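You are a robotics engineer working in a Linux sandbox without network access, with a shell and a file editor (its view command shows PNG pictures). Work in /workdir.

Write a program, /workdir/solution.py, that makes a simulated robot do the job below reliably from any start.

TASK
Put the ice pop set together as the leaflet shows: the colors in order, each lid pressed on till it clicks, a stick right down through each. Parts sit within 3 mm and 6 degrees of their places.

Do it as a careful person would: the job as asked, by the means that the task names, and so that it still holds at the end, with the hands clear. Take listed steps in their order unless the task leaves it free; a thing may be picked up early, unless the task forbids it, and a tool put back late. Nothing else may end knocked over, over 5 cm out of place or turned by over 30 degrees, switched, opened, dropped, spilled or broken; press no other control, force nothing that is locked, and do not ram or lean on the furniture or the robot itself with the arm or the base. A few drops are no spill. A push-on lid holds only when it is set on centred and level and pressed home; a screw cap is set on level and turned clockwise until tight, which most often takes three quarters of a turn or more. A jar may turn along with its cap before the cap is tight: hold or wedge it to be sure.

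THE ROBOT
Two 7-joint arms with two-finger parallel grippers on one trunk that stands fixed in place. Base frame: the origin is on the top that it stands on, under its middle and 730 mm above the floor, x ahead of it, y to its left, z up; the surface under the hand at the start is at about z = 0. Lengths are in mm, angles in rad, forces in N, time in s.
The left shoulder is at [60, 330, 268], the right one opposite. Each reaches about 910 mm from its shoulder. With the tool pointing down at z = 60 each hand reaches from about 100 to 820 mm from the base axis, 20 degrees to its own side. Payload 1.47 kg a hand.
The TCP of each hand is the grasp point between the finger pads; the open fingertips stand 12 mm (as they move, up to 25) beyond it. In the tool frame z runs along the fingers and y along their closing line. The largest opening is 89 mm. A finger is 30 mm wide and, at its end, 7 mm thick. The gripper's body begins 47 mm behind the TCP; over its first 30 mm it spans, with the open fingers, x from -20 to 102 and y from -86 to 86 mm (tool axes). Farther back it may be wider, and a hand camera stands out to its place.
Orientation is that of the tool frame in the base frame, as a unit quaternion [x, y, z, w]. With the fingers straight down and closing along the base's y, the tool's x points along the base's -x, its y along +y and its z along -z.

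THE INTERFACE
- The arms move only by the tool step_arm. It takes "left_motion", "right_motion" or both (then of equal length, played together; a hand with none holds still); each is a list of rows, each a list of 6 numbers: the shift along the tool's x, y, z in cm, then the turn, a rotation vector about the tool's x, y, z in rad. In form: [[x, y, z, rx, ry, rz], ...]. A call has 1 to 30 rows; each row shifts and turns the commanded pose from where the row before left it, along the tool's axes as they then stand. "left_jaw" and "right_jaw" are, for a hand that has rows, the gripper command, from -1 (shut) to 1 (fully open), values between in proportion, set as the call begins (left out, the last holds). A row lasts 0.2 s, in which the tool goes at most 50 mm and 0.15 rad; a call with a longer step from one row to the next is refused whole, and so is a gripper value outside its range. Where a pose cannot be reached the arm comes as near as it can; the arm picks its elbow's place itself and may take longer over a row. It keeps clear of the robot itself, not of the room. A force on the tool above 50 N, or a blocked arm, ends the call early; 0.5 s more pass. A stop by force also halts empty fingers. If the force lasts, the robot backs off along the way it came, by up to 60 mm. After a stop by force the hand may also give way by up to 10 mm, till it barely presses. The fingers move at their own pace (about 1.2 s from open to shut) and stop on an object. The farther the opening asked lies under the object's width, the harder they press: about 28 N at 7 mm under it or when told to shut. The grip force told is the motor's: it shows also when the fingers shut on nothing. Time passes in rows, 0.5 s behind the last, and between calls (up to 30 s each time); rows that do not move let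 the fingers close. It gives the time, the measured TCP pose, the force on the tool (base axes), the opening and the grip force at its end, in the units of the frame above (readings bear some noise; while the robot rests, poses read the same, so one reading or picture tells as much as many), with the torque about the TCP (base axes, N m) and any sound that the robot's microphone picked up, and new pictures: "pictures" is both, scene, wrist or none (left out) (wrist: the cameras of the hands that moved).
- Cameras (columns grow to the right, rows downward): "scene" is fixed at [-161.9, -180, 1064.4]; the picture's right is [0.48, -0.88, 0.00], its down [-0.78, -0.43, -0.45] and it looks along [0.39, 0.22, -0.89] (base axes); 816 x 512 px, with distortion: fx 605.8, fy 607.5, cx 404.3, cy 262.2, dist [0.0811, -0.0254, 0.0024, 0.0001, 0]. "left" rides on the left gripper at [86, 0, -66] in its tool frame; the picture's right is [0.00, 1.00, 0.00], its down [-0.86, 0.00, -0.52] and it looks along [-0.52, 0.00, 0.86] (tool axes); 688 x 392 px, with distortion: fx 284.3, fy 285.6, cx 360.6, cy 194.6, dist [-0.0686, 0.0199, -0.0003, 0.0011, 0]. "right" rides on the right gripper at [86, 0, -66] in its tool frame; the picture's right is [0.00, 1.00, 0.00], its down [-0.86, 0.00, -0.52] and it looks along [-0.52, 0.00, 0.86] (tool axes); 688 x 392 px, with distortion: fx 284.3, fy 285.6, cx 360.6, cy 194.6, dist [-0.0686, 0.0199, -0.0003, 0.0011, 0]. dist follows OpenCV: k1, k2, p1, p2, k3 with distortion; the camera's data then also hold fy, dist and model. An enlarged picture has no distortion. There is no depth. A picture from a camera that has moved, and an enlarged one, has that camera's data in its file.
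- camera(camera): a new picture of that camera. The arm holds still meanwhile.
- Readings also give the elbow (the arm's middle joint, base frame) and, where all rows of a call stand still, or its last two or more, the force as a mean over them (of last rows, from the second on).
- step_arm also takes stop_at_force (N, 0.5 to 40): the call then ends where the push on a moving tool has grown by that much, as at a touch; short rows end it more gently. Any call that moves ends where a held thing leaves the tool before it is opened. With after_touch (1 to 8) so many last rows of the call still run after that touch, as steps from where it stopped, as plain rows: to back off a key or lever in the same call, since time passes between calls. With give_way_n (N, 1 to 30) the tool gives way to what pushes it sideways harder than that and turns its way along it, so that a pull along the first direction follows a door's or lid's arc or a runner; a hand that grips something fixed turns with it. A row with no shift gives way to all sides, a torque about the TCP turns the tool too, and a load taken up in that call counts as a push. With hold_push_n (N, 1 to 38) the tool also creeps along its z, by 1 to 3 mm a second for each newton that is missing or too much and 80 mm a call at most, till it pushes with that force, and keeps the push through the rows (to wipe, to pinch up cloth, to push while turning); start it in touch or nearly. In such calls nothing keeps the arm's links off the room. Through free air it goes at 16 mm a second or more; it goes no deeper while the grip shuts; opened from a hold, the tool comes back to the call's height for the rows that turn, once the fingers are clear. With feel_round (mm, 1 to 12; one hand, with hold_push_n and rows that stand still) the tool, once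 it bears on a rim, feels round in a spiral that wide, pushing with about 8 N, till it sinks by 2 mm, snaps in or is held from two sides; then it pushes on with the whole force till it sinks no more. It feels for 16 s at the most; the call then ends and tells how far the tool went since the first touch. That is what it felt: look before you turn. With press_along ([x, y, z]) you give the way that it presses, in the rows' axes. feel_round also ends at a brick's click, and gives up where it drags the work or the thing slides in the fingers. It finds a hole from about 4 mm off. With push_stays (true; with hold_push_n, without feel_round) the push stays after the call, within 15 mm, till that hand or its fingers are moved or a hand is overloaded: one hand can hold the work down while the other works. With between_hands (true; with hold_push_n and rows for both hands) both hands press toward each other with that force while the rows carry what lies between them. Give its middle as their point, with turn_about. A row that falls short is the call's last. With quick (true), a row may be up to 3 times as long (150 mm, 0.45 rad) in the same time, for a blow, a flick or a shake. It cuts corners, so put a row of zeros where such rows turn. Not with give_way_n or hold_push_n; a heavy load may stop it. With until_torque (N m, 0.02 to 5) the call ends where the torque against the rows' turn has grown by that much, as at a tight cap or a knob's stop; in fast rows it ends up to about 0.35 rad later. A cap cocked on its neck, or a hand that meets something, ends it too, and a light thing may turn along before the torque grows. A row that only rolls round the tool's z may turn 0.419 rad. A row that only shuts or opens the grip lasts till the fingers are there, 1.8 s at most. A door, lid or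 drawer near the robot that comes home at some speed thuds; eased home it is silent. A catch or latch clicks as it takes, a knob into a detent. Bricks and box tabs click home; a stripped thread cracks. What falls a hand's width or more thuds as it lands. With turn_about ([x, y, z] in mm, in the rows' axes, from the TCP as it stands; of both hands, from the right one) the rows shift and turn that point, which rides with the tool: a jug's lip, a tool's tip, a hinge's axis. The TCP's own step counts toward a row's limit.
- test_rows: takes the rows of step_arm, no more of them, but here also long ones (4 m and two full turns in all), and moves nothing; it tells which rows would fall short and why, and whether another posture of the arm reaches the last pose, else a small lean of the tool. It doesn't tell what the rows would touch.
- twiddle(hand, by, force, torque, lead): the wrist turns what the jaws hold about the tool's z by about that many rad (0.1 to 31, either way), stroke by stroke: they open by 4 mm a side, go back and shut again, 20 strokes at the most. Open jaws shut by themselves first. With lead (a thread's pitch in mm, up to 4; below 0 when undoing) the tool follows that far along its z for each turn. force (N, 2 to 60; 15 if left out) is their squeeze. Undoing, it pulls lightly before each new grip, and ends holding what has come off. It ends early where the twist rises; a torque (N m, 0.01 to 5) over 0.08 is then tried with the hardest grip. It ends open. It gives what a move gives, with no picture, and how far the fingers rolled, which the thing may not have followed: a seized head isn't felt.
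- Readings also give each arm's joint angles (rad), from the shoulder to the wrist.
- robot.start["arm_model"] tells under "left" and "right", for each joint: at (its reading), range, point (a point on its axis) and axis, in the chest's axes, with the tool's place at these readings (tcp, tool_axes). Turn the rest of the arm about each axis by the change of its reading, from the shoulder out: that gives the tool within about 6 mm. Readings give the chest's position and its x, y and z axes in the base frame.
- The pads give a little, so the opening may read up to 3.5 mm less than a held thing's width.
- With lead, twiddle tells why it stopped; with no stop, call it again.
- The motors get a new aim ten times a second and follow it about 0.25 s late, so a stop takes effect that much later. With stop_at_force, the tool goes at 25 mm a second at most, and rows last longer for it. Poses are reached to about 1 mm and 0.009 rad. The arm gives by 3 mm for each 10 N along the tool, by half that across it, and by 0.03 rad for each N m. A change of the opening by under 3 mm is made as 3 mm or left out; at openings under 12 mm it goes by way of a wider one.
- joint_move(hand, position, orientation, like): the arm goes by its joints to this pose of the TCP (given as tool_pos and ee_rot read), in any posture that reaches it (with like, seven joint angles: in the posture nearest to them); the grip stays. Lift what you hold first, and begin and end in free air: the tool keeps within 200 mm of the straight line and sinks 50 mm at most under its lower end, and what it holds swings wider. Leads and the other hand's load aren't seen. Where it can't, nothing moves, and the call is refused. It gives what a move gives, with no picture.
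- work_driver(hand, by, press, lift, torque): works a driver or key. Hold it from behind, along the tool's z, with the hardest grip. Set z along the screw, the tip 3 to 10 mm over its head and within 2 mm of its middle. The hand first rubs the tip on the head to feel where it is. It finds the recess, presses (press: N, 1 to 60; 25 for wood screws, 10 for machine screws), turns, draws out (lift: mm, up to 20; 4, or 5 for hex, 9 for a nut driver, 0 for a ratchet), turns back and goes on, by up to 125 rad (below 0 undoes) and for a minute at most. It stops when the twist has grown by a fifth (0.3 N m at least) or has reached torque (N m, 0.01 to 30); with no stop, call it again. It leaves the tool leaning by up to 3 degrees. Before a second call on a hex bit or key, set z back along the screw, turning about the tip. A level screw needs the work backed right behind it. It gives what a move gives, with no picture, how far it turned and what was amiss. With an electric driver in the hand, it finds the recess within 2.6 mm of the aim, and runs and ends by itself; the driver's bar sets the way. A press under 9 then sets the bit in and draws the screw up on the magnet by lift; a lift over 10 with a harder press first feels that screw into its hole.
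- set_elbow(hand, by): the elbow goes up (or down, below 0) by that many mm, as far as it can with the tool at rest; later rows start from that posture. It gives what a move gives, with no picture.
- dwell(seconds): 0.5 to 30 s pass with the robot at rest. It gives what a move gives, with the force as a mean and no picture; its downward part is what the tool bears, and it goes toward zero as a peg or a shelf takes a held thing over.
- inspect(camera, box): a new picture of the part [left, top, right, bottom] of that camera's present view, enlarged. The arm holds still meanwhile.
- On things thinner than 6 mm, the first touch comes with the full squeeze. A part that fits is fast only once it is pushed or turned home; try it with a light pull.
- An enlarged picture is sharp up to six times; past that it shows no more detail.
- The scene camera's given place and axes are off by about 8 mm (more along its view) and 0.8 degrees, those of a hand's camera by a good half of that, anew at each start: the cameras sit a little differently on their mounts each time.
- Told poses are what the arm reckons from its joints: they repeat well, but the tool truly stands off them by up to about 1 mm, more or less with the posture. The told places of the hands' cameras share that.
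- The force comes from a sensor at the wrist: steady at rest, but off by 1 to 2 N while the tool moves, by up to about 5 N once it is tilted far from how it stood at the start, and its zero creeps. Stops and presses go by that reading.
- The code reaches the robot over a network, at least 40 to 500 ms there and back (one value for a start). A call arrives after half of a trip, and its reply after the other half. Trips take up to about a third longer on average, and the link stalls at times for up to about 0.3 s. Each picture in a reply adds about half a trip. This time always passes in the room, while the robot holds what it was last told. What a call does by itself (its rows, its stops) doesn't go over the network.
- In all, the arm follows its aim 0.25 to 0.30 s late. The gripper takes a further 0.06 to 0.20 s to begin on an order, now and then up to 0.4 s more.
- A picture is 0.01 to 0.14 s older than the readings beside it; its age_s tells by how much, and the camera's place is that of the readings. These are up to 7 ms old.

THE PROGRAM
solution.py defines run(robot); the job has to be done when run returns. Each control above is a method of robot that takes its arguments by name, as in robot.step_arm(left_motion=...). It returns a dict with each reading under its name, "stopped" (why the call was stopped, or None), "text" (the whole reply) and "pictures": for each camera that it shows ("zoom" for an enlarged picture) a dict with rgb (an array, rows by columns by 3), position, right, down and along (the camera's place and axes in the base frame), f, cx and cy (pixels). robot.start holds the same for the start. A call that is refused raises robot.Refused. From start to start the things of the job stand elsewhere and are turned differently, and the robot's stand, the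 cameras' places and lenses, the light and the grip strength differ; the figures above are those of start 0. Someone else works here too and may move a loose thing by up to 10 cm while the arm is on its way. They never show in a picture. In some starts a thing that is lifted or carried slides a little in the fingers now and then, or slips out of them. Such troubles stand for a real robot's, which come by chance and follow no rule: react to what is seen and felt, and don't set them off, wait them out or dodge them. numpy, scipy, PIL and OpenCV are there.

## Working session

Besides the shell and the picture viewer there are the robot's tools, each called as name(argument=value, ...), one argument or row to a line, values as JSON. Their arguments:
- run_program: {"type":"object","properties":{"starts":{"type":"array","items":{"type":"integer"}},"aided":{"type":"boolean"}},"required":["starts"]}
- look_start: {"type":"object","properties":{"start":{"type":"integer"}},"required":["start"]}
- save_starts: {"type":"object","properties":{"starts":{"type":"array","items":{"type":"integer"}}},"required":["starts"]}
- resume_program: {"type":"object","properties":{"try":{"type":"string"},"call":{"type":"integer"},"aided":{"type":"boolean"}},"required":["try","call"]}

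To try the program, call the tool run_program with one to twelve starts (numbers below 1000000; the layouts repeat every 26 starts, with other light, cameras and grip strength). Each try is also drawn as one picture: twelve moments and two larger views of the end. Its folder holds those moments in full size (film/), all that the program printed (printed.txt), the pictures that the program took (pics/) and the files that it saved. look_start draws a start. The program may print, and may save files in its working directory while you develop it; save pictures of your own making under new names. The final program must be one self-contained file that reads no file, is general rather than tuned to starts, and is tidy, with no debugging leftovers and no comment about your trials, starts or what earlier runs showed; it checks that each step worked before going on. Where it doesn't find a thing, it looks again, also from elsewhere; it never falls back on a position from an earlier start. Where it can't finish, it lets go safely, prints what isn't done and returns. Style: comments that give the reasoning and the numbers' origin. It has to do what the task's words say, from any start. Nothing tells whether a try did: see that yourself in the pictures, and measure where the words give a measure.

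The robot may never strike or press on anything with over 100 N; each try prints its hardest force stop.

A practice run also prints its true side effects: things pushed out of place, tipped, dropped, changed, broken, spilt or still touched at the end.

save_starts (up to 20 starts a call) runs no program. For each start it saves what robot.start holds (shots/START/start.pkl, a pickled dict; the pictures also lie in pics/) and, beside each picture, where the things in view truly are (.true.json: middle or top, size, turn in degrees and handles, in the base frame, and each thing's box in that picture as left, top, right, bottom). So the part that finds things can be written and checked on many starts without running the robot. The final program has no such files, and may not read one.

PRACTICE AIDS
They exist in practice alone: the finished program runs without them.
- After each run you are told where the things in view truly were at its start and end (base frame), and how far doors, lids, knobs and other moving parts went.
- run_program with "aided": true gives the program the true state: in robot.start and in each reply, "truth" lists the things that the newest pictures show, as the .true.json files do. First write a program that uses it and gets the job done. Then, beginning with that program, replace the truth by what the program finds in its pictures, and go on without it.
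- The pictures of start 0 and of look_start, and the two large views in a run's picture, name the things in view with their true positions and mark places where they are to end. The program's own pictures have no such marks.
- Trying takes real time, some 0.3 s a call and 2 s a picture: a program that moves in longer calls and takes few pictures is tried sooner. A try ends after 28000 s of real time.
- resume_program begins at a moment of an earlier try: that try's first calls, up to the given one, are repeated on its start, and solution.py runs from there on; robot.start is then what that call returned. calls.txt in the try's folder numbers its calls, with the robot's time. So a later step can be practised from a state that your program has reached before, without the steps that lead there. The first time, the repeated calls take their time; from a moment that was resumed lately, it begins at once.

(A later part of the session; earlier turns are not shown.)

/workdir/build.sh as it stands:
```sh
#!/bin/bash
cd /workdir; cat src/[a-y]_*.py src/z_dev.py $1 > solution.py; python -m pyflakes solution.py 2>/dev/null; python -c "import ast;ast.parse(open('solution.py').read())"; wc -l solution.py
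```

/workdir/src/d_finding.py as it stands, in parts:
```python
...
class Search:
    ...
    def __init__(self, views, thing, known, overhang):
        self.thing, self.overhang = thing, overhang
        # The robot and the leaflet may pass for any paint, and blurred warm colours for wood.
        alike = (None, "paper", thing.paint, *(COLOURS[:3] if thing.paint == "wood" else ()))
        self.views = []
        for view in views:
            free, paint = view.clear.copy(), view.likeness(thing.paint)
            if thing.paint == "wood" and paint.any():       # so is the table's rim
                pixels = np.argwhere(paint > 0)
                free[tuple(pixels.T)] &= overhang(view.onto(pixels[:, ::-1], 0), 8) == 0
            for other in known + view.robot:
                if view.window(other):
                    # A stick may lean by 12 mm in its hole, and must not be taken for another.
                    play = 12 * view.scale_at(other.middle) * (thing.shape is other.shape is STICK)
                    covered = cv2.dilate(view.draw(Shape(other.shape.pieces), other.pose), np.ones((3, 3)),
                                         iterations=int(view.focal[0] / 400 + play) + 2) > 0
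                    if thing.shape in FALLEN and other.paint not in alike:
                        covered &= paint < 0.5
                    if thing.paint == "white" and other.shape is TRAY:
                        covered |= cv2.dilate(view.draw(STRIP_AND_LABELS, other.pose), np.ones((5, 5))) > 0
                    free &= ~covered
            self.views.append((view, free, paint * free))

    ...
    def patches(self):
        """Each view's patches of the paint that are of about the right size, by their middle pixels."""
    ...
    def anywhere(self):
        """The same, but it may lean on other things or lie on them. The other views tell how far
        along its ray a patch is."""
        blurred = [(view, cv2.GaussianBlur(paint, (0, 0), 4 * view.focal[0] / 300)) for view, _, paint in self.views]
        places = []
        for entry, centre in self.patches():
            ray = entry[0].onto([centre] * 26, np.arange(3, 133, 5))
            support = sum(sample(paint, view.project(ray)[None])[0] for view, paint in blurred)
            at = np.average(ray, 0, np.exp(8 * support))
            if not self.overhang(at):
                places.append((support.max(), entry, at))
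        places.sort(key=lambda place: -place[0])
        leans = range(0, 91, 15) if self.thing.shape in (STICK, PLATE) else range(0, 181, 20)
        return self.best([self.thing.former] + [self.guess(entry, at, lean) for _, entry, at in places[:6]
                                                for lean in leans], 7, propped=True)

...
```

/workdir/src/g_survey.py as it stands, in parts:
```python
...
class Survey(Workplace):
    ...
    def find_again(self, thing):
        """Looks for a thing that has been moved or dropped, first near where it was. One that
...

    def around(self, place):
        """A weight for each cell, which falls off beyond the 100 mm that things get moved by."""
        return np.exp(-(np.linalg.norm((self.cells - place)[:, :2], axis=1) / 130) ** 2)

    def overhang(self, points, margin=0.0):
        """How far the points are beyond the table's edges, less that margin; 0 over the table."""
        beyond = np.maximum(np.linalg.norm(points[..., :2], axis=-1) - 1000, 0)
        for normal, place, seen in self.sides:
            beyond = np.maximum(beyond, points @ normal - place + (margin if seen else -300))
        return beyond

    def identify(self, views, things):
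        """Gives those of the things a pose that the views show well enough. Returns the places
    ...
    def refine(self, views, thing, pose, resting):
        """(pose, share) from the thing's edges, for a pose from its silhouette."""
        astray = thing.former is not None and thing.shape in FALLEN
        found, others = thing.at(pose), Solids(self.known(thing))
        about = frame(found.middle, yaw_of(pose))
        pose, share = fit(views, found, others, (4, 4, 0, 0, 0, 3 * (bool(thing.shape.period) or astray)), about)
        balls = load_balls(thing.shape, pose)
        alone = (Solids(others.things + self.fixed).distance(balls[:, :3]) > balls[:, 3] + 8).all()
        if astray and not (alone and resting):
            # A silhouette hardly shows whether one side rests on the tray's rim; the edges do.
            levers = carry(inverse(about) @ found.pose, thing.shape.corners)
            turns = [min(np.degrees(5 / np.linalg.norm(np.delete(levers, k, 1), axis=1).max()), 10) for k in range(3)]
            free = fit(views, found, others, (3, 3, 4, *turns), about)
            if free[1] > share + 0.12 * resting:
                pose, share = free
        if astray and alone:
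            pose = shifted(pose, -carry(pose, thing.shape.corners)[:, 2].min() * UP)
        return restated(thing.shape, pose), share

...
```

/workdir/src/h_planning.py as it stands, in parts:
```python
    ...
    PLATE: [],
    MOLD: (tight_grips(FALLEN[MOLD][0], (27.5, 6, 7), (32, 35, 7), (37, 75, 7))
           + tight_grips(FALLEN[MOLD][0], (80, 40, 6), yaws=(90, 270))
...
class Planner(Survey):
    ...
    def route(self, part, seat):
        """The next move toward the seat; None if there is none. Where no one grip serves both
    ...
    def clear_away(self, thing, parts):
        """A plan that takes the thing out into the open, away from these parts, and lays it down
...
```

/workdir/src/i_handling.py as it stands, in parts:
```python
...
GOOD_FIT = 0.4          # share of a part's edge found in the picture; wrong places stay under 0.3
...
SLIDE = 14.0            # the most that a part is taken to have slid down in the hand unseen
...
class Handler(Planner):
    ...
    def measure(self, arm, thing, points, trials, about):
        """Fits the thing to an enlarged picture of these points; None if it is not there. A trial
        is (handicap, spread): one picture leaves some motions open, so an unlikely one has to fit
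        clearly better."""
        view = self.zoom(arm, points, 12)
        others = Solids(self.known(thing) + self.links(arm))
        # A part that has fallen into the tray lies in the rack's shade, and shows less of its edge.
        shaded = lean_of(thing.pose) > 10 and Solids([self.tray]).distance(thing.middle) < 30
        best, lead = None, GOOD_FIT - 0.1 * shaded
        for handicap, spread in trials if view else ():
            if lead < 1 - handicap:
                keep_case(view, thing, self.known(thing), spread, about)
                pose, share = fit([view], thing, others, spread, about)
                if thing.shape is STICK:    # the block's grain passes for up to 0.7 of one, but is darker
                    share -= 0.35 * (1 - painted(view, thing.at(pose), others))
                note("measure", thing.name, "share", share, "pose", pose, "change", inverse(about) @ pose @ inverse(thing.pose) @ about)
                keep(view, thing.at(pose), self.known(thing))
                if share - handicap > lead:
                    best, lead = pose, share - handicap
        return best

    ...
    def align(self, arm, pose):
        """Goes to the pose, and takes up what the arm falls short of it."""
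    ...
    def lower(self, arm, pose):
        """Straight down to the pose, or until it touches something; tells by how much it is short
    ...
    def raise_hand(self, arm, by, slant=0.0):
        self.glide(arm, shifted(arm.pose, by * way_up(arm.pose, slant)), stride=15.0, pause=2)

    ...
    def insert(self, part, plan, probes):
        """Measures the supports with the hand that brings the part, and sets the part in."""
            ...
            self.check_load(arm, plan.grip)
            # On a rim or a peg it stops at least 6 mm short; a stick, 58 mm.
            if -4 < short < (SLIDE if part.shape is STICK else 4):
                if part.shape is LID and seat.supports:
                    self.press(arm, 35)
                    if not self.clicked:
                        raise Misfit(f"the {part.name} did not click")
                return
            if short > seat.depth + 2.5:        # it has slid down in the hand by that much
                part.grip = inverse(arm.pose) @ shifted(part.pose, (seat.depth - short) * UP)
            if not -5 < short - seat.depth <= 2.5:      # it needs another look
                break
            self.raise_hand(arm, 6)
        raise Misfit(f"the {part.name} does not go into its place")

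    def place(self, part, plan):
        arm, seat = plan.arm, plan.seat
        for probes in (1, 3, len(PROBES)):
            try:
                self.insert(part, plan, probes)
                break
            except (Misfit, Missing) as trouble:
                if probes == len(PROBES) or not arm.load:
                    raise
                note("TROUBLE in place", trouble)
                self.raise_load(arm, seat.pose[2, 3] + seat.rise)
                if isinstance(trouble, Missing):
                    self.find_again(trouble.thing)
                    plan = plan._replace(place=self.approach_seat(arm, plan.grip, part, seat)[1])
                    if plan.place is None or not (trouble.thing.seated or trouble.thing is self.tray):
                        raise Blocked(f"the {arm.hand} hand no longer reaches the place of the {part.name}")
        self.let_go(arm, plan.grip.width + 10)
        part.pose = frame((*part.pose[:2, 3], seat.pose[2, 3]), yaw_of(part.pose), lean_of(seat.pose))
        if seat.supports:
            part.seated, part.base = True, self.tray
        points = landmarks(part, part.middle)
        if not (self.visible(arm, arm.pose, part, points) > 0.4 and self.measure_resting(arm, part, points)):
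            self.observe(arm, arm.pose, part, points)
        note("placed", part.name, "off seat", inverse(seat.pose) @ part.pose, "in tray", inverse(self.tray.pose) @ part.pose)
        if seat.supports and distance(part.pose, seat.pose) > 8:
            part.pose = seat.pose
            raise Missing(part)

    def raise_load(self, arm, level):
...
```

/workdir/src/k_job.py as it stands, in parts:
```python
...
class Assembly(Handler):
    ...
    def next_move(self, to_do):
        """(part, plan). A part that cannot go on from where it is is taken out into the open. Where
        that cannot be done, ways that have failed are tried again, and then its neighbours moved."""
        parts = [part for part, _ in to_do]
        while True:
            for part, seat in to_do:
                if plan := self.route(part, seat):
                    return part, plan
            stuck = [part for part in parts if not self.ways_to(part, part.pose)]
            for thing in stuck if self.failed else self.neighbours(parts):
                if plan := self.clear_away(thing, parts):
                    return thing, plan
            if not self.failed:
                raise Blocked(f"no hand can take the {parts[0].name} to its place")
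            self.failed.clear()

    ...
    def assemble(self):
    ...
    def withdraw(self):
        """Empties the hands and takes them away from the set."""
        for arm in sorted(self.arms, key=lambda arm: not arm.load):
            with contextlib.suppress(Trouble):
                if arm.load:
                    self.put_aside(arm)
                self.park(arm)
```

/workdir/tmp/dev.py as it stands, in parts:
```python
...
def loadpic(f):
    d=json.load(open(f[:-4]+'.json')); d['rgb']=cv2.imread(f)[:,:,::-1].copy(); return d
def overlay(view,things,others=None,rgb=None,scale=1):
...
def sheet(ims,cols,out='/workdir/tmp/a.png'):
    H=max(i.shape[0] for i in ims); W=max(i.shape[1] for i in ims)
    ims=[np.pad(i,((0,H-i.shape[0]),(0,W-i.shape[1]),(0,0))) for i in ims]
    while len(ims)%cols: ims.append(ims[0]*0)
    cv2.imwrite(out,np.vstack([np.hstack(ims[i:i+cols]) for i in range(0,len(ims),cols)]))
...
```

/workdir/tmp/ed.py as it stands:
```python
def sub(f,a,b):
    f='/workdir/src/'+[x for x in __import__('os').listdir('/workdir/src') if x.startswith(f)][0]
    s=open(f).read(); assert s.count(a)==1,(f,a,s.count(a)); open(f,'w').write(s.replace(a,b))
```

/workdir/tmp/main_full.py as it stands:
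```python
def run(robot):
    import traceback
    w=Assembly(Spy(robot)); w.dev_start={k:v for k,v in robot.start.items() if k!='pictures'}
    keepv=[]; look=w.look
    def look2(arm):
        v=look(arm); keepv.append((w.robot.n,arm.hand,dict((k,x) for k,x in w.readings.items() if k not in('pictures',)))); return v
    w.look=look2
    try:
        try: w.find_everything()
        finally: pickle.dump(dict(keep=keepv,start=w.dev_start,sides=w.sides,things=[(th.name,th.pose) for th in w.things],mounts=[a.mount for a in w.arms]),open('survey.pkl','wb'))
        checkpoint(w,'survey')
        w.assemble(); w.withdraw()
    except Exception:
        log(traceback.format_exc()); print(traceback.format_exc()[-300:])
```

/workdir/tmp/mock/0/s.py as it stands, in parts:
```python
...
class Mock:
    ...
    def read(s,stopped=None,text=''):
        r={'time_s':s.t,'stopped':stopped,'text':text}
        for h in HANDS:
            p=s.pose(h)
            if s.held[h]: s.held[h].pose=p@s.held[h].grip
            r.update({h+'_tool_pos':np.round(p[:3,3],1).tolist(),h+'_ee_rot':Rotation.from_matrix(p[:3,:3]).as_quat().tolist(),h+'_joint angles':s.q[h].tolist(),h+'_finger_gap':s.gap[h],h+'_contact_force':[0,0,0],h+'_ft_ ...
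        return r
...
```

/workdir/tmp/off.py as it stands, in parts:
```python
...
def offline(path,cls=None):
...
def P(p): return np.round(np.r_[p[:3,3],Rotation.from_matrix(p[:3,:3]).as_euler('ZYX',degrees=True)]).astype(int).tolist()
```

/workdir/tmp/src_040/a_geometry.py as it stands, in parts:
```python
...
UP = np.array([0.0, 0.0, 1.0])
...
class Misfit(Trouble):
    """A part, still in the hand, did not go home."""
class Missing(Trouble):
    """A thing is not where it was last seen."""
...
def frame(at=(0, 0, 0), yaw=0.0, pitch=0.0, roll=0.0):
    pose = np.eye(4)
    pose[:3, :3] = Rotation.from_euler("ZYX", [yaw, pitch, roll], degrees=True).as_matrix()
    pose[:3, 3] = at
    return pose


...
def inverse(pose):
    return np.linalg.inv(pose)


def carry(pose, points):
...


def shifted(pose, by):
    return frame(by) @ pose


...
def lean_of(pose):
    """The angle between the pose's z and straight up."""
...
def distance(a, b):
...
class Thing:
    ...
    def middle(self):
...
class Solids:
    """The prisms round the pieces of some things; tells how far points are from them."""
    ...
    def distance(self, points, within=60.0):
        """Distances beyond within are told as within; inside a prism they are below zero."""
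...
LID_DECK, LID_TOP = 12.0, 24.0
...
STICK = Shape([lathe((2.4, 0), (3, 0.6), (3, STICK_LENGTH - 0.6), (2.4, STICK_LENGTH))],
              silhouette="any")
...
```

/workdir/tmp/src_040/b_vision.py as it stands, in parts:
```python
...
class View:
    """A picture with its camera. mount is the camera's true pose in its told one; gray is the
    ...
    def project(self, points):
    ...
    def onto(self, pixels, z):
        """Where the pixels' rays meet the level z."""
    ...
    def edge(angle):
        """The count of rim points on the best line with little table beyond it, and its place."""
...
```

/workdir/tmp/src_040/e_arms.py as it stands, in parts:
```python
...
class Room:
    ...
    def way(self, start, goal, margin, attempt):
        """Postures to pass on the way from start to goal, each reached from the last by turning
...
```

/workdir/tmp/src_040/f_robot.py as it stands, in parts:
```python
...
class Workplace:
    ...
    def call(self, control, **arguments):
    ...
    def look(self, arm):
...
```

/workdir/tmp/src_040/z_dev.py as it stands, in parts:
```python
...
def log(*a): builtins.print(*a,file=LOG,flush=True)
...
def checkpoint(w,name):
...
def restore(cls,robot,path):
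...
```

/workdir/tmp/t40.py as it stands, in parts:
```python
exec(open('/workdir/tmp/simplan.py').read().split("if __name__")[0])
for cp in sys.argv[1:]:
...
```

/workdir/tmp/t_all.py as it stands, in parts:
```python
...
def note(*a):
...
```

```bash
cd /workdir && for s in 44; do d=$(ls -d runs/045_start$s); grep -n -E "PLAN|TROUBLE|touch|placed|identify|confirm|Trouble|CHECK" $d/log.txt | cut -c1-230 | tail -60; done
```

```text
1482:placed purple lid off seat [-12.1, -1.1, 0.0, -11.9, -0.0, 0.0] in tray [31.6, -144.3, 0.0, 169.8, 0.0, 0.0]
1483:CHECKPOINT 1017 purple lid t 1591.3 cpu 211
1484:PLAN purple lid left tilt 0 width 16 cost 2.55  [299.3, -277.8, 37.5, -71.9, 0.0, 180.0] [450.0, -226.8, 128.5, -45.7, -0.0, 180.0]
1528:touch purple lid off [-0.07, -0.8, 2.69]
1553:placed purple lid off seat [0.6, 0.4, 0.0, 30.3, 0.0, -0.0] in tray [98.0, 0.9, 91.0, -163.6, 0.0, 0.0]
1554:CHECKPOINT 1068 purple lid t 1655.6 cpu 213
1555:PLAN stick right tilt 0 width 6 cost 0.42  [705.1, -373.4, 139.7, -51.3, -0.0, -180.0] [310.9, -80.7, 158.7, 43.2, 0.0, -180.0]
1585:TROUBLE INJECT 286 -51 218
1588:TROUBLE the stick slipped out of the hand
1607:identify stick 0.52 0.67 [192.7, -39.1, 3.0, -56.7, 87.5, 0.0]
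1617:identify stick 0.65 0.77 [193.6, -39.8, 3.0, -57.0, 90.0, 0.0]
1618:CHECKPOINT 1124 stick t 1737.0 cpu 222
1619:PLAN stick right tilt 45 width 6 cost 12.45  [203.5, -55.0, 28.9, -57.0, -45.0, 180.0] [337.1, -78.6, 140.8, 13.2, 45.0, -180.0]
1658:touch stick off [0.68, 0.0, 2.2]
1664:placed stick off seat [-4.8, 4.4, -0.0, 179.9, 0.0, -2.6] in tray [-106.8, -8.4, 24.0, -120.1, 0.0, -2.6]
1665:CHECKPOINT 1151 stick t 1778.2 cpu 223
1666:PLAN stick right tilt 0 width 6 cost 0.16  [682.6, -345.3, 139.7, -51.3, -0.0, -180.0] [345.8, -115.5, 158.7, 14.1, 0.0, 180.0]
1697:touch stick off [-0.77, -0.45, -0.49]
1703:placed stick off seat [-0.8, 1.4, -0.0, 119.5, 0.1, 0.0] in tray [-52.9, -4.1, 24.0, -119.7, 0.1, 0.0]
1704:CHECKPOINT 1178 stick t 1816.9 cpu 224
1705:PLAN stick right tilt 0 width 6 cost 0.16  [660.1, -317.2, 139.7, -51.3, -0.0, -180.0] [380.6, -153.4, 158.7, 13.7, 0.0, 180.0]
1735:touch stick off [1.32, 0.42, -0.64]
1741:placed stick off seat [-1.2, -0.5, -0.0, 135.2, 0.1, 0.2] in tray [-0.5, -2.3, 24.0, -119.3, 0.1, 0.2]
1742:CHECKPOINT 1204 stick t 1853.4 cpu 225
1743:PLAN stick right tilt 0 width 6 cost 0.21  [637.6, -289.1, 139.7, -51.3, -0.0, -180.0] [413.5, -188.9, 158.7, -1.7, 0.0, 180.0]
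1766:TROUBLE INJECT 364 -187 268
1769:TROUBLE the stick slipped out of the hand
1780:identify stick 0.76 0.98 [369.6, -187.6, 0.0, 0.0, -1.2, -0.0]
1791:identify stick 0.83 0.72 [367.8, -188.3, -3.9, 1.5, -0.3, 2.4]
1792:CHECKPOINT 1248 stick t 1916.9 cpu 233
1793:PLAN stick right tilt 0 width 6 cost 6.05  [367.4, -193.9, 130.6, -103.5, 2.4, 179.6] [414.6, -190.9, 158.7, -76.7, -0.0, 180.0]
1825:touch stick off [0.51, -0.02, 83.33]
1826:TROUBLE in place the stick does not go into its place
1844:touch stick off [0.62, 0.4, 83.04]
1845:TROUBLE in place the stick does not go into its place
1863:touch stick off [0.32, -0.22, 80.64]
1864:TROUBLE the stick does not go into its place
1881:identify stick 0.67 0.88 [294.1, -146.2, 3.0, -87.6, 90.0, 0.0]
1891:identify stick 0.72 0.64 [299.1, -282.0, 3.0, 92.2, 90.0, 0.0]
1892:CHECKPOINT 1327 stick t 2021.9 cpu 242
1893:PLAN stick right tilt 45 width 6 cost 9.18  [298.4, -263.9, 28.9, 92.2, -45.0, 180.0] [408.8, -214.0, 140.8, -106.7, 45.0, 180.0]
1930:touch stick off [0.71, -0.16, 2.29]
1936:placed stick off seat [6.7, 4.9, 0.0, 30.1, -0.0, 0.5] in tray [43.0, 8.3, 24.0, 120.2, -0.0, 0.5]
1937:TROUBLE the stick is not where it was
1947:confirm tray 0.79 [382.8, -153.2, 0.0, -46.5, 0.0, 0.0]
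1949:identify stick 0.63 0.55 [433.1, -174.5, 30.2, -136.1, 10.9, 0.0]
1950:CHECKPOINT 1368 stick t 2085.3 cpu 247
1951:PLAN stick right tilt 0 width 6 cost 0.39  [414.8, -192.1, 162.5, 43.9, -10.9, 180.0] [416.8, -189.7, 158.7, 133.3, 0.0, -180.0]
1974:TROUBLE the stick is not where it was
1985:identify stick 0.48 0.59 [134.4, -457.3, 3.0, -45.1, 90.0, 0.0]
1995:CHECKPOINT 1403 stick t 2132.7 cpu 251
1996:PLAN stick right tilt 0 width 6 cost 0.03  [615.2, -261.0, 139.7, -141.3, 0.0, -180.0] [450.6, -226.7, 158.7, -135.4, 0.0, -180.0]
2027:touch stick off [-0.13, -0.74, -0.21]
2033:placed stick off seat [-0.0, -2.2, -0.0, -14.7, -0.2, 0.1] in tray [99.6, 4.7, 24.0, -178.4, -0.2, 0.1]
2034:CHECKPOINT 1428 stick t 2169.2 cpu 253
2035:PLAN stick right tilt -15 width 6 cost 17.35 relay [177.2, -500.3, 28.5, -45.1, 15.0, 180.0] [283.2, -270.0, 28.5, -0.0, 15.0, 180.0]
2054:TROUBLE the stick is not where it was
2076:identify stick 0.34 0.00 [452.0, -153.1, 1.5, -134.7, 16.0, 0.0]
2086:identify stick 0.67 0.82 [415.6, -196.3, 15.9, 20.6, 1.8, -2.4]
2087:CHECKPOINT 1476 stick t 2257.2 cpu 275
```

```bash
cd /workdir && cp -r src tmp/src_045 && cat > tmp/e11.py <<'EOF'
import sys; sys.path.insert(0,'/workdir/tmp')
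from ed import sub
sub('d', """            if thing.paint == "wood" and paint.any():       # so is the table's rim
""", """            if thing.paint == "wood" and paint.any():       # so is the table's rim, 15 mm wide
""")
sub('d', "overhang(view.onto(pixels[:, ::-1], 0), 8) == 0", "overhang(view.onto(pixels[:, ::-1], 0), 22) == 0")
sub('d', """        places = []
        for entry, centre in self.patches():
            ray = entry[0].onto([centre] * 26, np.arange(3, 133, 5))
""", """        # Its middle may be as high as when it stands on a lid of the rack.
        heights = np.arange(3, 118 + self.thing.shape.middle[2], 5)
        places = []
        for entry, centre in self.patches():
            ray = entry[0].onto([centre] * len(heights), heights)
""")
sub('g', """        if astray and alone:
            pose = shifted(pose, -carry(pose, thing.shape.corners)[:, 2].min() * UP)
""", """        lowest = carry(pose, thing.shape.corners)[:, 2].min()
        if astray and (alone or lowest < 0):
            pose = shifted(pose, -lowest * UP)
""")
sub('g', """    def around(self, place):""", """    def in_tray(self, part):
        \"\"\"Whether the part has fallen into the tray or against it.\"\"\"
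        return lean_of(part.pose) > 10 and Solids([self.tray]).distance(part.middle) < 30

    def around(self, place):""")
sub('i', """        shaded = lean_of(thing.pose) > 10 and Solids([self.tray]).distance(thing.middle) < 30
        best, lead = None, GOOD_FIT - 0.1 * shaded
""", """        best, lead = None, GOOD_FIT - 0.1 * self.in_tray(thing)
""")
sub('i', """            if short > seat.depth + 2.5:        # it has slid down in the hand by that much
                part.grip = inverse(arm.pose) @ shifted(part.pose, (seat.depth - short) * UP)
            if not -5 < short - seat.depth <= 2.5:      # it needs another look
                break
            self.raise_hand(arm, 6)
        raise Misfit(f"the {part.name} does not go into its place")
""", """            slide = short - seat.depth
            if part.shape is STICK and seat.supports and abs(slide) > 2.5 and short > SLIDE:
                slide = self.sound(arm, shifted(aim, (seat.depth + LID_DECK - LID_TOP) * UP))
            elif -5 < slide <= 2.5:
                self.raise_hand(arm, 6)
                continue
            elif slide < 0:
                break
            # It has slid down in the hand by that much, and needs another look.
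            part.grip = inverse(arm.pose) @ shifted(part.pose, -slide * UP)
            break
        raise Misfit(f"the {part.name} does not go into its place")

    def sound(self, arm, level):
        \"\"\"How far a stick has slid down in the hand. With the tool at that level its tip should
        meet the lid's deck, which it feels for 15 mm aside, between the chimney and the edge.\"\"\"
        beside = level @ frame((0, 15, 0))
        self.raise_hand(arm, 15)
        self.align(arm, shifted(beside, (arm.pose[2, 3] - beside[2, 3]) * UP))
        slide = self.lower(arm, shifted(beside, -20 * UP)) - 20
        note("sound", slide)
        return slide * bool(self.readings["stopped"])
""")
sub('i', """        if seat.supports and distance(part.pose, seat.pose) > 8:
            part.pose = seat.pose
            raise Missing(part)
""", """        # One picture hardly tells how far away a stick is; once in its lid, it stands where that does.
        astray = seat.supports and distance(part.pose, seat.pose) > (20 if part.shape is STICK else 8)
        if astray or (seat.supports and part.shape is STICK):
            part.pose = seat.pose
        if astray:
            raise Missing(part)
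""")
sub('h', "(27.5, 6, 7), (32, 35, 7), (37, 75, 7))", "(27.5, 6, 7), (32, 35, 7), (43, 70, 7))")
sub('k', """        \"\"\"(part, plan). A part that cannot go on from where it is is taken out into the open. Where
        that cannot be done, ways that have failed are tried again, and then its neighbours moved.\"\"\"
        parts = [part for part, _ in to_do]
        while True:
            for part, seat in to_do:
                if plan := self.route(part, seat):
                    return part, plan
""", """        \"\"\"(part, plan). What has fallen into the tray comes first, as it may be in the others' way.
        A part that cannot go on from where it is is taken out into the open. Where that cannot be
        done, ways that have failed are tried again, and then its neighbours moved.\"\"\"
        parts = [part for part, _ in to_do]
        while True:
            for part, seat in sorted(to_do, key=lambda pair: not self.in_tray(pair[0])):
                if plan := self.route(part, seat) or (self.in_tray(part) and self.clear_away(part, [part])):
                    return part, plan
""")
EOF
python tmp/e11.py && ./build.sh tmp/main_full.py; cat tmp/t40.py; cat tmp/off.py; cat tmp/t_all.py
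```

```text
2496 solution.py
exec(open('/workdir/tmp/simplan.py').read().split("if __name__")[0])
for cp in sys.argv[1:]:
    w=offline('/workdir/runs/'+cp); t=time.time()
    to_do=w.still_to_do(); part,seat=[x for x in to_do if x[0].former is not None][0]
    print(cp,part.name,P(part.pose),P(inverse(w.tray.pose)@part.pose))
    ways=w.ways_to(part,part.pose,(GRIPS,TIGHT_GRIPS)); print('%.0fs'%(time.time()-t),[(round(p.cost),p.arm.hand[0],p.grip.width,p.grip.tilt,p.grip.slant) for p in ways][:12])
    try:
        p,plan=w.next_move([(part,seat)]); print(p.name,plan.cost,plan.grip.width,plan.grip.slant,P(plan.pick),P(plan.place),P(plan.seat.pose),'%.0fs'%(time.time()-t))
    except Blocked as e: print(e,'%.0fs'%(time.time()-t))
# offline workplace from a checkpoint
exec(open('/workdir/tmp/dev.py').read())
def offline(path,cls=None):
    S=pickle.load(open(path,'rb'))
    class R:
        class Refused(Exception): pass
        start=dict(S['start'])
    R.start.update(S['readings'])
    w=(cls or Assembly)(R); w.sides=S['sides']
    for t,(n,p,s) in zip(w.things,S['things']): t.pose,t.seated=p,s
    for t,(b,f) in zip(w.things,S.get('more',[])): t.base,t.former=b and w.things[b],f
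    w.stands=[w.things[k] for k in S['stands']]; w.floor=85
    d=os.path.dirname(path)
    for a,m in zip(w.arms,S['mounts']):
        a.mount=m; a.view=View(loadpic(sorted(glob.glob(d+'/pics/*_%s.png'%a.hand))[-1]),m,10)
    return w
def P(p): return np.round(np.r_[p[:3,3],Rotation.from_matrix(p[:3,:3]).as_euler('ZYX',degrees=True)]).astype(int).tolist()
exec(open('tmp/t_id.py').read().split("if __name__")[0])
sc={}
def note(*a):
    if a[0]=='identify': sc.setdefault(a[1],[]).append((a[2],a[3]))
for run in sys.argv[1:]:
  try: w,views,S=rebuild(run)
  except Exception as e: print(run,'ERR',e); continue
  views=views[2:]; w.sides=S['sides']; sc.clear(); t=time.time()
  w.identify(views,w.things); out=[]
  for th in w.things:
    if th.shape is STICK: continue
    if th.pose is None: out.append('%s NONE'%th.name); continue
    ref=[p for n,p in S['things'] if n==th.name and p is not None]
    if ref:
      p=min(ref,key=lambda p:distance(p,th.pose)); da=abs(wrapped(yaw_of(p)-yaw_of(th.pose),th.shape.period or 1e-3))
      if distance(p,th.pose)>4 or da>5: out.append('%s off %.0f/%.0f'%(th.name,distance(p,th.pose),da))
  print(run[5:],len(views),out,[(n,v) for n,vs in sc.items() for v in vs if v[0]<0.48],'%.0fs'%(time.time()-t),flush=True)
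```

```bash
cd /workdir && for s in 46; do d=$(ls -d runs/045_start$s); grep -n -E "PLAN|TROUBLE|touch|placed|identify|confirm|Trouble|CHECK|fits" $d/log.txt | cut -c1-200 | tail -32; ls $d | head -80 | tr '\n' ' '; done
```

```text
1174:TROUBLE the stick slipped out of the hand
1184:fits 0.77 [434.0, -365.0, 10.5, -50.3, 3.8, 0.0] 0.98
1185:identify stick 0.81 0.98 [434.0, -365.0, 10.5, -50.3, 3.8, 0.0]
1194:fits 0.74 [429.2, -353.9, 7.0, -59.1, 9.0, 0.0] 0.68
1195:identify stick 0.79 0.68 [429.2, -353.9, 7.0, -59.1, 9.0, 0.0]
1196:CHECKPOINT 818 stick t 1433.8 cpu 145
1197:PLAN stick right tilt 0 width 6 cost 2.17  [440.0, -371.9, 140.1, -74.3, 8.7, 177.7] [294.0, -7.2, 158.7, -86.3, -0.0, -180.0]
1228:touch stick off [0.5, 1.22, 0.95]
1234:placed stick off seat [2.7, -1.8, 0.0, 165.3, -0.0, -0.1] in tray [-51.9, -0.7, 24.0, 30.6, -0.0, -0.1]
1235:CHECKPOINT 845 stick t 1486.4 cpu 146
1236:PLAN stick right tilt 0 width 6 cost 0.22  [434.3, -330.5, 139.7, -89.6, 0.0, 180.0] [284.0, -55.7, 158.7, -87.0, -0.0, 180.0]
1260:TROUBLE INJECT 279 -56 218
1263:TROUBLE the stick slipped out of the hand
1296:fits 0.57 [278.5, -54.8, 0.0, 74.0, 0.3, -0.1] 0.53
1297:identify stick 0.60 0.53 [278.5, -54.8, 0.0, 74.0, 0.3, -0.1]
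1298:CHECKPOINT 899 stick t 1589.6 cpu 153
1299:PLAN stick right tilt 0 width 6 cost 0.08  [434.0, -294.5, 139.7, -89.6, 0.0, 180.0] [274.8, -103.5, 158.7, -56.8, 0.0, 180.0]
1329:touch stick off [0.97, -1.23, -0.19]
1335:placed stick off seat [0.8, -0.0, 0.0, 179.8, 0.1, -0.0] in tray [50.0, 2.3, 24.0, -135.3, 0.1, -0.0]
1336:CHECKPOINT 925 stick t 1635.1 cpu 155
1337:PLAN stick right tilt 0 width 6 cost 0.37  [433.8, -258.5, 139.7, -89.6, 0.0, 180.0] [265.4, -153.3, 158.7, -56.3, -0.0, 180.0]
1359:TROUBLE INJECT 310 -167 211
1362:TROUBLE the stick slipped out of the hand
1372:fits 0.73 [280.8, -283.4, 3.0, 55.2, 90.0, 0.0] 0.99 0.66 [280.7, -283.3, 3.0, 55.2, 89.9, 0.0] 0.99
1373:identify stick 0.71 0.99 [280.8, -283.4, 3.0, 55.2, 90.0, 0.0]
1382:fits 0.85 [281.5, -284.1, 3.0, 55.1, 90.0, 0.0] 0.83 0.75 [281.5, -284.1, 3.0, 55.1, 89.9, 0.0] 0.87
1383:identify stick 0.83 0.83 [281.5, -284.1, 3.0, 55.1, 90.0, 0.0]
1384:CHECKPOINT 963 stick t 1700.3 cpu 164
1385:PLAN stick left tilt 60 width 6 cost 10.17  [352.0, -182.9, 26.1, -124.9, -60.0, 180.0] [288.0, -157.9, 147.3, -11.3, 30.0, 180.0]
1422:touch stick off [0.24, 0.24, -1.15]
1430:placed stick off seat [1.3, -0.9, 0.0, 60.2, -0.0, -0.5] in tray [100.3, 2.1, 24.0, -89.5, -0.0, -0.5]
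1431:CHECKPOINT 992 stick t 1756.9 cpu 165
calls.txt cases cp_081.pkl cp_109.pkl cp_162.pkl cp_191.pkl cp_224.pkl cp_254.pkl cp_281.pkl cp_294.pkl cp_320.pkl cp_348.pkl cp_382.pkl cp_401.pkl cp_451.pkl cp_497.pkl cp_539.pkl cp_561.pkl cp_601.pkl cp_644.pkl cp_667.pkl cp_710.pkl cp_752.pkl cp_780.pkl cp_818.pkl cp_845.pkl cp_899.pkl cp_925.pkl cp_963.pkl cp_992.pkl film film.png fits log.txt pics printed.txt solution.py survey.pkl 
```

```bash
cd /workdir && python - <<'EOF'
import sys; sys.path.insert(0,'/workdir/tmp')
from ed import sub
sub('i', """        beside = level @ frame((0, 15, 0))
        self.raise_hand(arm, 15)
""", """        beside = level @ frame((0, 15, 0))
        self.raise_hand(arm, max(level[2, 3] + 35 - arm.pose[2, 3], 15))
""")
EOF
sed -n 1255,1268p runs/045_start46/log.txt | cut -c1-200; cat tmp/callno.py; python tmp/callno.py 045_start46 868; tail -5 runs/045_start46/log.txt
```

```text
      fit picture 132
measure yellow lid share 0.90 pose [283.4, -55.2, 91.1, 48.0, 0.0, -0.0] change [-0.0, 0.7, 0.1, 0.0, -0.0, 0.0]
      fit picture 133
vantage [0.0, -70.0, 0.0] 0.90 40.00
   #861 t=1514.0 joint r [279.5, -55.6, 285.5] F [1.0, 0.7, -0.8] gap 6.0 q [0.79, -0.43, 0.09, 2.29, 0.04, 1.28, 2.38]   
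TROUBLE INJECT 279 -56 218
   #862 t=1515.9 step_ r [279.4, -55.4, 285.6] F [1.1, 0.7, -0.8] gap 14.8 q [0.79, -0.43, 0.09, 2.29, 0.04, 1.28, 2.38] {'right_jaw': -0.6621621621621622}  
   #863 t=1518.6 step_ r [279.4, -55.4, 285.6] F [1.0, 0.7, -0.7] gap 0.0 q [0.79, -0.43, 0.09, 2.29, 0.04, 1.28, 2.38] {'right_jaw': -1.0}  
TROUBLE the stick slipped out of the hand
   #864 t=1520.1 step_ r [279.4, -55.4, 285.6] F [1.0, 0.7, -0.8] gap 10.0 q [0.79, -0.43, 0.09, 2.29, 0.04, 1.28, 2.38] {'right_jaw': -0.7747747747747747}  
   #865 t=1521.6 step_ r [279.4, -55.4, 285.6] F [1.0, 0.8, -0.8] gap 10.0 q [0.79, -0.43, 0.09, 2.29, 0.04, 1.28, 2.38]   
   #866 t=1523.2 joint r [280.4, -55.4, 345.4] F [0.9, 0.8, -1.1] gap 10.0 q [0.84, -0.43, 0.04, 2.12, 0.02, 1.45, 2.4]   
   #867 t=1525.8 joint r [454.9, -291.4, 377.1] F [1.0, 0.9, -0.8] gap 10.0 q [0.09, -0.26, 0.0, 1.88, 0.0, 1.52, 1.2]   
   #868 t=1528.4 joint r [397.4, -612.8, 399.7] F [0.9, 1.0, -1.0] gap 10.0 q [-0.64, -0.1, -0.05, 1.66, -0.0, 1.58, 0.0]   
# callno.py RUN N : number in calls.txt of log call N
import sys,re
run,n=sys.argv[1],int(sys.argv[2]); L=open(f'/workdir/runs/{run}/log.txt').read().split('\n')
t=[l for l in L if l.startswith('CHECKPOINT %d '%n)][0].split()[-3]; print(t)
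C=open(f'/workdir/runs/{run}/calls.txt').read().split('\n')
for l in C:
    m=re.findall(r'\d+\.\d+',l)
    if m and abs(float(m[0])-float(t))<3: print(l[:110])
                 ~~~~~~~~~~~~~~^^^^^^^
  File "solution.py", line 2281, in next_move
    raise Blocked(f"no hand can take the {parts[0].name} to its place")
<run_path>.Blocked: no hand can take the stick to its place
Traceback (most recent call last):
  File "/workdir/tmp/callno.py", line 4, in <module>
    t=[l for l in L if l.startswith('CHECKPOINT %d '%n)][0].split()[-3]; print(t)
      ~~~~~~~~~~~~~~~~~~~~~~~~~~~~~~~~~~~~~~~~~~~~~~~~~~^^^
IndexError: list index out of range
```

```bash
cd /workdir && grep -n -E " 152[01]\.[0-9]" runs/045_start46/calls.txt | cut -c1-120; cat > tmp/main_r.py <<'EOF'
def run(robot):
    import traceback
    w=restore(Assembly,robot,'/workdir/runs/045_start46/cp_845.pkl')
    w.call('dwell',seconds=0.5)
    for a in w.arms: w.look(a)
    s=w.sticks[2]; s.former=s.pose; s.base=None; s.pose=frame((279,-56,150))
    try:
        w.find_again(s); checkpoint(w,'x'); w.assemble(); w.withdraw()
    except Exception:
        log(traceback.format_exc()); print(traceback.format_exc()[-300:])
EOF
./build.sh tmp/main_r.py
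```

```text
859:859 1520.1 s step_arm
860:860 1521.6 s step_arm
2492 solution.py
```

resume_program(
  try="045_start46",
  call=860,
)

```text
start 46: the program ran to its end; ended at 1809 s after 164 calls; force stops 0; side effects: none; picture: runs/046_start46/film.png
truly, at the start (base frame, mm): drip tray middle [284.0, -53.0, 9.0], turned -101.0 degrees; end stand middle [135.0, 466.0, 41.0], turned -152.0 degrees; rack plate middle [412.0, -54.0, 5.0], turned 90.0 degrees; red pop mold middle [454.0, 213.0, 40.0], turned -8.0 degrees; wooden stick middle [436.0, -259.0, 73.0], turned -89.0 degrees; orange pop mold middle [92.0, 213.0, 40.0], turned -55.0 degrees; wooden stick middle [436.0, -295.0, 73.0], turned -89.0 degrees; yellow pop mold middle [216.0, 260.0, 40.0], turned 42.0 degrees; wooden stick middle [436.0, -331.0, 73.0], turned -89.0 degrees; green pop mold middle [97.0, 122.0, 40.0], turned 55.0 degrees; wooden stick middle [437.0, -367.0, 73.0], turned -89.0 degrees; purple pop mold middle [590.0, 250.0, 40.0], turned 142.0 degrees; wooden stick middle [437.0, -403.0, 73.0], turned -89.0 degrees; red mold lid middle [244.0, -277.0, 12.0], turned -122.0 degrees; orange mold lid middle [114.0, -470.0, 12.0], turned -116.0 degrees; yellow mold lid middle [309.0, -358.0, 12.0], turned -109.0 degrees
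truly, at the end (base frame, mm): drip tray middle [284.0, -54.0, 9.0], turned -101.0 degrees; end stand middle [257.0, -189.0, 45.0], turned 79.0 degrees; end stand middle [311.0, 81.0, 45.0], turned 79.0 degrees; rack plate middle [284.0, -55.0, 77.0], turned 79.0 degrees; red pop mold middle [305.0, 43.0, 60.0], turned -65.0 degrees; wooden stick middle [264.0, -155.0, 92.0], turned -55.0 degrees; orange pop mold middle [295.0, -7.0, 60.0], turned -83.0 degrees; wooden stick middle [274.0, -106.0, 92.0], turned -130.0 degrees; yellow pop mold middle [284.0, -55.0, 60.0], turned 90.0 degrees; wooden stick middle [285.0, -55.0, 92.0], turned -102.0 degrees; green pop mold middle [275.0, -105.0, 60.0], turned 89.0 degrees; wooden stick middle [294.0, 3.0, 90.0], turned -100.0 degrees; purple pop mold middle [264.0, -154.0, 60.0], turned 58.0 degrees; wooden stick middle [306.0, 53.0, 90.0], turned -90.0 degrees; red mold lid middle [332.0, 176.0, 12.0], turned 163.0 degrees; orange mold lid middle [458.0, -54.0, 12.0], turned -79.0 degrees
ay in enumerate(self.measure_set()) if np.linalg.norm(way) > CENTRED]
                                            ~~~~~~~~~~~~~~~~^^
  File "solution.py", line 2363, in measure_set
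    raise Trouble("the finished set could not be measured")
<run_path>.Trouble: the finished set could not be measured
```

```bash
cd /workdir && python tmp/sm.py 046; grep -E "PLAN|TROUBLE|touch|placed|identify|confirm|Trouble|CHECK|fits|sound" runs/046_start46/log.txt | cut -c1-200 | head -30; grep -E "placed (red|orange) lid" runs/045_start46/log.txt | cut -c1-200
```

```text
046_start46:  i<45 i> i>
  END #1009 <run_path>.Trouble: the finished set could not be measured
   t 1745.8 cpu 14
fits 0.63 [206.9, -82.1, 3.0, 98.7, 90.0, 0.0] 0.95 0.66 [335.3, 101.8, 29.9, -122.4, 20.2, 0.0] 0.33
identify stick 0.59 0.95 [206.9, -82.1, 3.0, 98.7, 90.0, 0.0]
fits 0.78 [187.7, 48.6, 3.0, -81.5, 90.0, 0.0] 0.78 0.72 [187.6, 48.5, 3.0, -81.4, 90.0, -0.0] 0.91
identify stick 0.77 0.78 [187.7, 48.6, 3.0, -81.5, 90.0, 0.0]
CHECKPOINT 885 x t 1593.3 cpu 9
PLAN stick left tilt 45 width 6 cost 14.88  [190.4, 30.7, 28.9, -81.5, -45.0, -180.0] [307.0, -67.4, 140.8, -27.0, 45.0, 180.0]
touch stick off [0.96, -0.56, -0.92]
placed stick off seat [1.0, -1.3, 0.0, 104.8, 0.1, 0.0] in tray [1.8, 0.7, 24.0, -105.6, 0.1, 0.0]
CHECKPOINT 918 stick t 1654.9 cpu 11
PLAN stick right tilt 0 width 6 cost 0.38  [434.0, -294.5, 139.7, 90.4, -0.0, -180.0] [274.8, -103.5, 158.7, 48.2, -0.0, -180.0]
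touch stick off [-0.46, 0.08, 0.01]
placed stick off seat [-0.7, 1.5, -0.0, 105.3, -0.2, -0.2] in tray [49.6, 3.1, 24.0, 150.2, -0.2, -0.2]
CHECKPOINT 949 stick t 1707.1 cpu 12
PLAN stick right tilt 0 width 6 cost 0.36  [433.8, -258.5, 139.7, 15.4, 0.0, -180.0] [265.4, -153.3, 158.7, 48.7, 0.0, 180.0]
touch stick off [-0.32, -0.09, -0.3]
placed stick off seat [1.1, 0.1, 0.0, 15.0, -0.1, -0.2] in tray [100.0, 2.0, 24.0, -134.7, -0.1, -0.2]
CHECKPOINT 974 stick t 1745.8 cpu 14
    raise Trouble("the finished set could not be measured")
<run_path>.Trouble: the finished set could not be measured
placed red lid off seat [1.3, -0.1, 0.0, 59.5, 0.0, -0.0] in tray [-98.9, 1.7, 91.0, 104.3, 0.0, -0.0]
placed orange lid off seat [-1.0, -0.1, 0.0, -29.9, 0.0, -0.0] in tray [463.2, 9.5, 0.0, 71.7, 0.0, -0.0]
placed orange lid off seat [0.3, -0.5, 0.0, 150.0, 0.0, -0.0] in tray [-48.5, 1.0, 91.0, -134.7, 0.0, 0.0]
```

View /workdir/runs/046_start46/film.png

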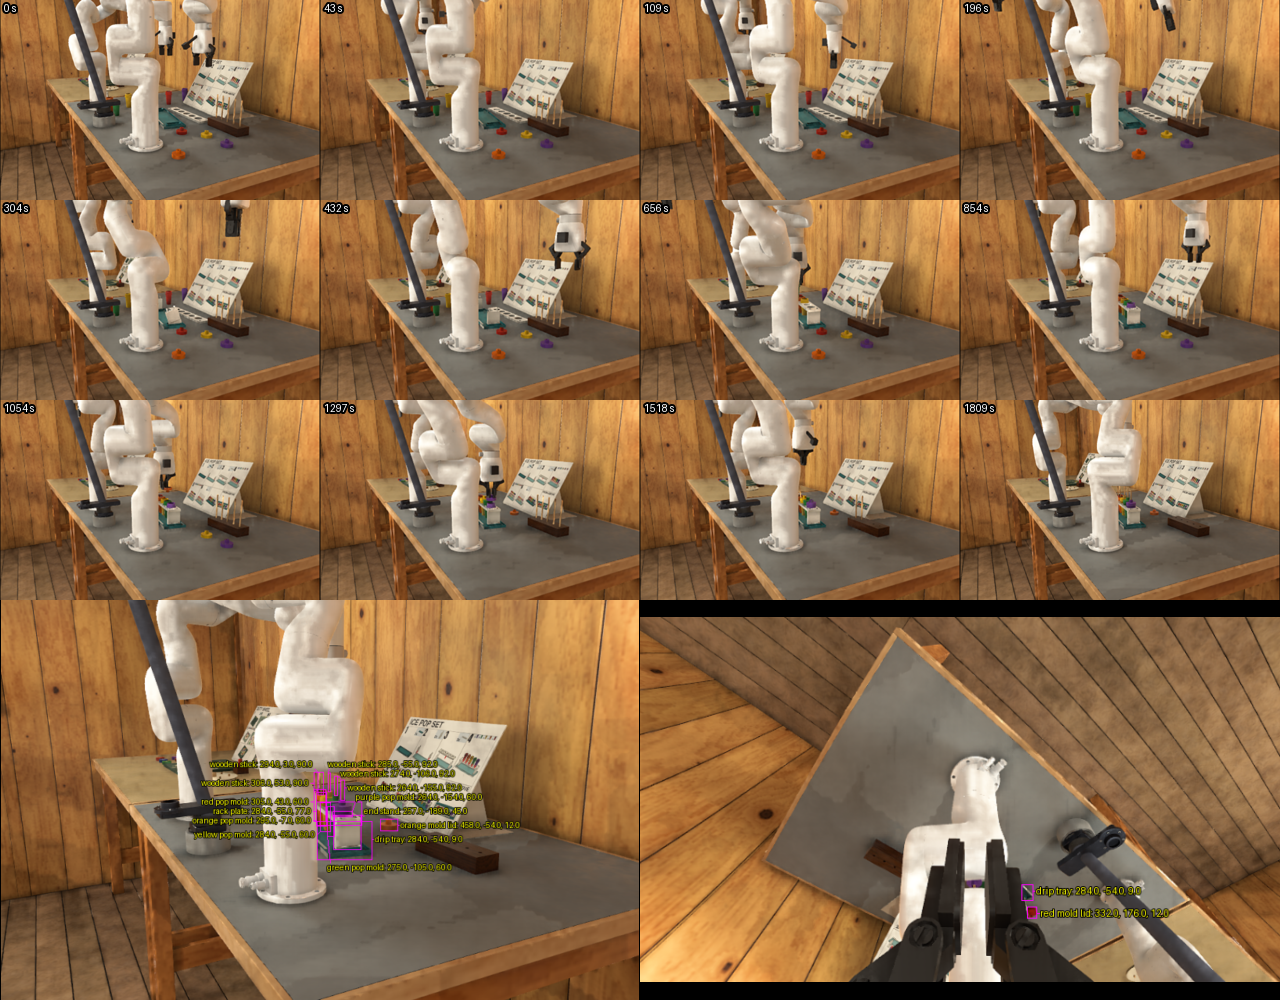

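```bash
cd /workdir && ./build.sh tmp/main_full.py; cat tmp/dev.py | head -40; sed -n 1263,1298p runs/045_start46/log.txt | grep -E "camera|inspect|identif" ; ls runs/045_start46/pics | awk -F_ '$1>=1' | tail -60 | tr '\n' ' '; ls runs/045_start46/pics | wc -l
```

```text
2496 solution.py
import json,glob,pickle,time,sys,os
exec(''.join(open(f).read() for f in sorted(glob.glob('/workdir/src/[a-y]_*.py'))))
np.set_printoptions(precision=2,suppress=True,linewidth=170)
def keep(*a): pass
def loadpic(f):
    d=json.load(open(f[:-4]+'.json')); d['rgb']=cv2.imread(f)[:,:,::-1].copy(); return d
def overlay(view,things,others=None,rgb=None,scale=1):
    im=np.clip(view.rgb*view.gray,0,255).astype(np.uint8)[:,:,::-1].copy() if rgb is None else rgb[:,:,::-1].copy()
    im=cv2.resize(im,None,fx=scale,fy=scale,interpolation=cv2.INTER_CUBIC)
    for t in things:
        e=Edges(view,t,others or Solids([]))
        if not len(e.points): continue
        e.match(t.pose,3); m=e.misses(t.pose); p=view.project(carry(t.pose,e.points))
        for q,w,mm in zip(p,e.weight,m):
            cv2.circle(im,tuple(np.rint(((q+.5)*scale-.5)*16).astype(int)),12,(0,255,0) if w>.5 and abs(mm)<1 else ((0,255,255) if w>.5 else (255,0,255)),-1,cv2.LINE_AA,4)
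    return im[::-1,::-1]
def sheet(ims,cols,out='/workdir/tmp/a.png'):
    H=max(i.shape[0] for i in ims); W=max(i.shape[1] for i in ims)
    ims=[np.pad(i,((0,H-i.shape[0]),(0,W-i.shape[1]),(0,0))) for i in ims]
    while len(ims)%cols: ims.append(ims[0]*0)
    cv2.imwrite(out,np.vstack([np.hstack(ims[i:i+cols]) for i in range(0,len(ims),cols)]))
def p6(p): return np.r_[p[:3,3],Rotation.from_matrix(p[:3,:3]).as_euler('ZYX',degrees=True)]
def s6(p): return np.r_[p[:3,3],Rotation.from_matrix(p[:3,:3]).as_rotvec(degrees=True)]
def note(*a): pass
def mkthing(n,p):
    sh={'leaflet':(BOARD,'paper'),'tray':(TRAY,'teal'),'stick block':(BLOCK,'brown'),'rack plate':(PLATE,'white'),'stand':(STAND,'white'),'stick':(STICK,'wood')}.get(n) or ({'mold':MOLD,'lid':LID}[n.split()[1]],n.split()[0])
    return Thing(n,*sh,pose=p)
_J={}
def load_case(run,n):
    c=pickle.load(open(f'/workdir/runs/{run}/cases/{n:03d}.pkl','rb'))
    if run not in _J: _J[run]={f:json.load(open(f)) for f in glob.glob(f'/workdir/runs/{run}/pics/*zoom.json')}
    f=min(_J[run],key=lambda f:np.linalg.norm(np.array(_J[run][f]['position'])-c['told'][:3,3])+1e-4*abs(_J[run][f]['f']-c.get('f',0)))
    v=View(loadpic(f[:-5]+'.png'),c['mount'],c['gap'],c['gray'])
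    return v,mkthing(*c['thing']),[mkthing(*o) for o in c['others']],c
   #875 camera left 
   #882 camera right 
   #885 camera right 
not identified stick 0.30 [279.6, -55.3, 193.6, 72.0, 0.3, -0.1]
   #892 camera left 
   #899 camera right 
identify stick 0.60 0.53 [278.5, -54.8, 0.0, 74.0, 0.3, -0.1]
818_zoom.json 818_zoom.png 826_zoom.json 826_zoom.png 829_zoom.json 829_zoom.png 838_zoom.json 838_zoom.png 842_zoom.json 842_zoom.png 846_zoom.json 846_zoom.png 858_right.json 858_right.png 861_right.json 861_right.png 864_right.json 864_right.png 867_zoom.json 867_zoom.png 870_zoom.json 870_zoom.png 873_zoom.json 873_zoom.png 876_zoom.json 876_zoom.png 881_zoom.json 881_zoom.png 892_zoom.json 892_zoom.png 895_zoom.json 895_zoom.png 904_zoom.json 904_zoom.png 908_zoom.json 908_zoom.png 919_zoom.json 919_zoom.png 935_left.json 935_left.png 942_right.json 942_right.png 945_right.json 945_right.png 952_left.json 952_left.png 959_right.json 959_right.png 965_zoom.json 965_zoom.png 975_zoom.json 975_zoom.png 978_zoom.json 978_zoom.png 986_zoom.json 986_zoom.png 990_zoom.json 990_zoom.png 994_zoom.json 994_zoom.png 344
```

```bash
cd /workdir && cat > tmp/t46.py <<'EOF'
exec(open('/workdir/tmp/off.py').read())
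def note(*a): print(*[P(x) if isinstance(x,np.ndarray) and x.shape==(4,4) else (round(x,2) if isinstance(x,float) else x) for x in a])
d='/workdir/runs/045_start46/'
w=offline(d+'cp_845.pkl')
views=[]
for n,h in ((935,'left'),(942,'right'),(945,'right'),(952,'left'),(959,'right')):
    a=w.arms[h=='right']; views.append(View(loadpic(d+'pics/%d_%s.png'%(n,h)),a.mount,10,arm=a))
s=w.sticks[2]; s.base=None
for k in (3,5):
    s.former=frame((279,-56,150)); s.pose=None
    t=time.time(); w.identify(views[:k],[s]); print(k,time.time()-t)
ims=[]
for v in views:
    im=overlay(v,[s] if s.pose is not None else [],scale=3)[::-1,::-1]; c=v.project(np.array([280,-55,130.]))*3
    x,y=np.clip(c.astype(int)-200,0,None); ims.append(im[y:y+400,x:x+400])
sheet(ims,3)
EOF
python tmp/t46.py
```

```text
fits 0.6 [298, -58, 105, -9, 14, 0] 0.88
identify stick 0.62 0.88 [298, -58, 105, -9, 14, 0]
3 2.8820159435272217
fits 0.62 [284, -56, 107, -8, 22, 0] 0.99
identify stick 0.67 0.99 [284, -56, 107, -8, 22, 0]
5 4.210341453552246
```

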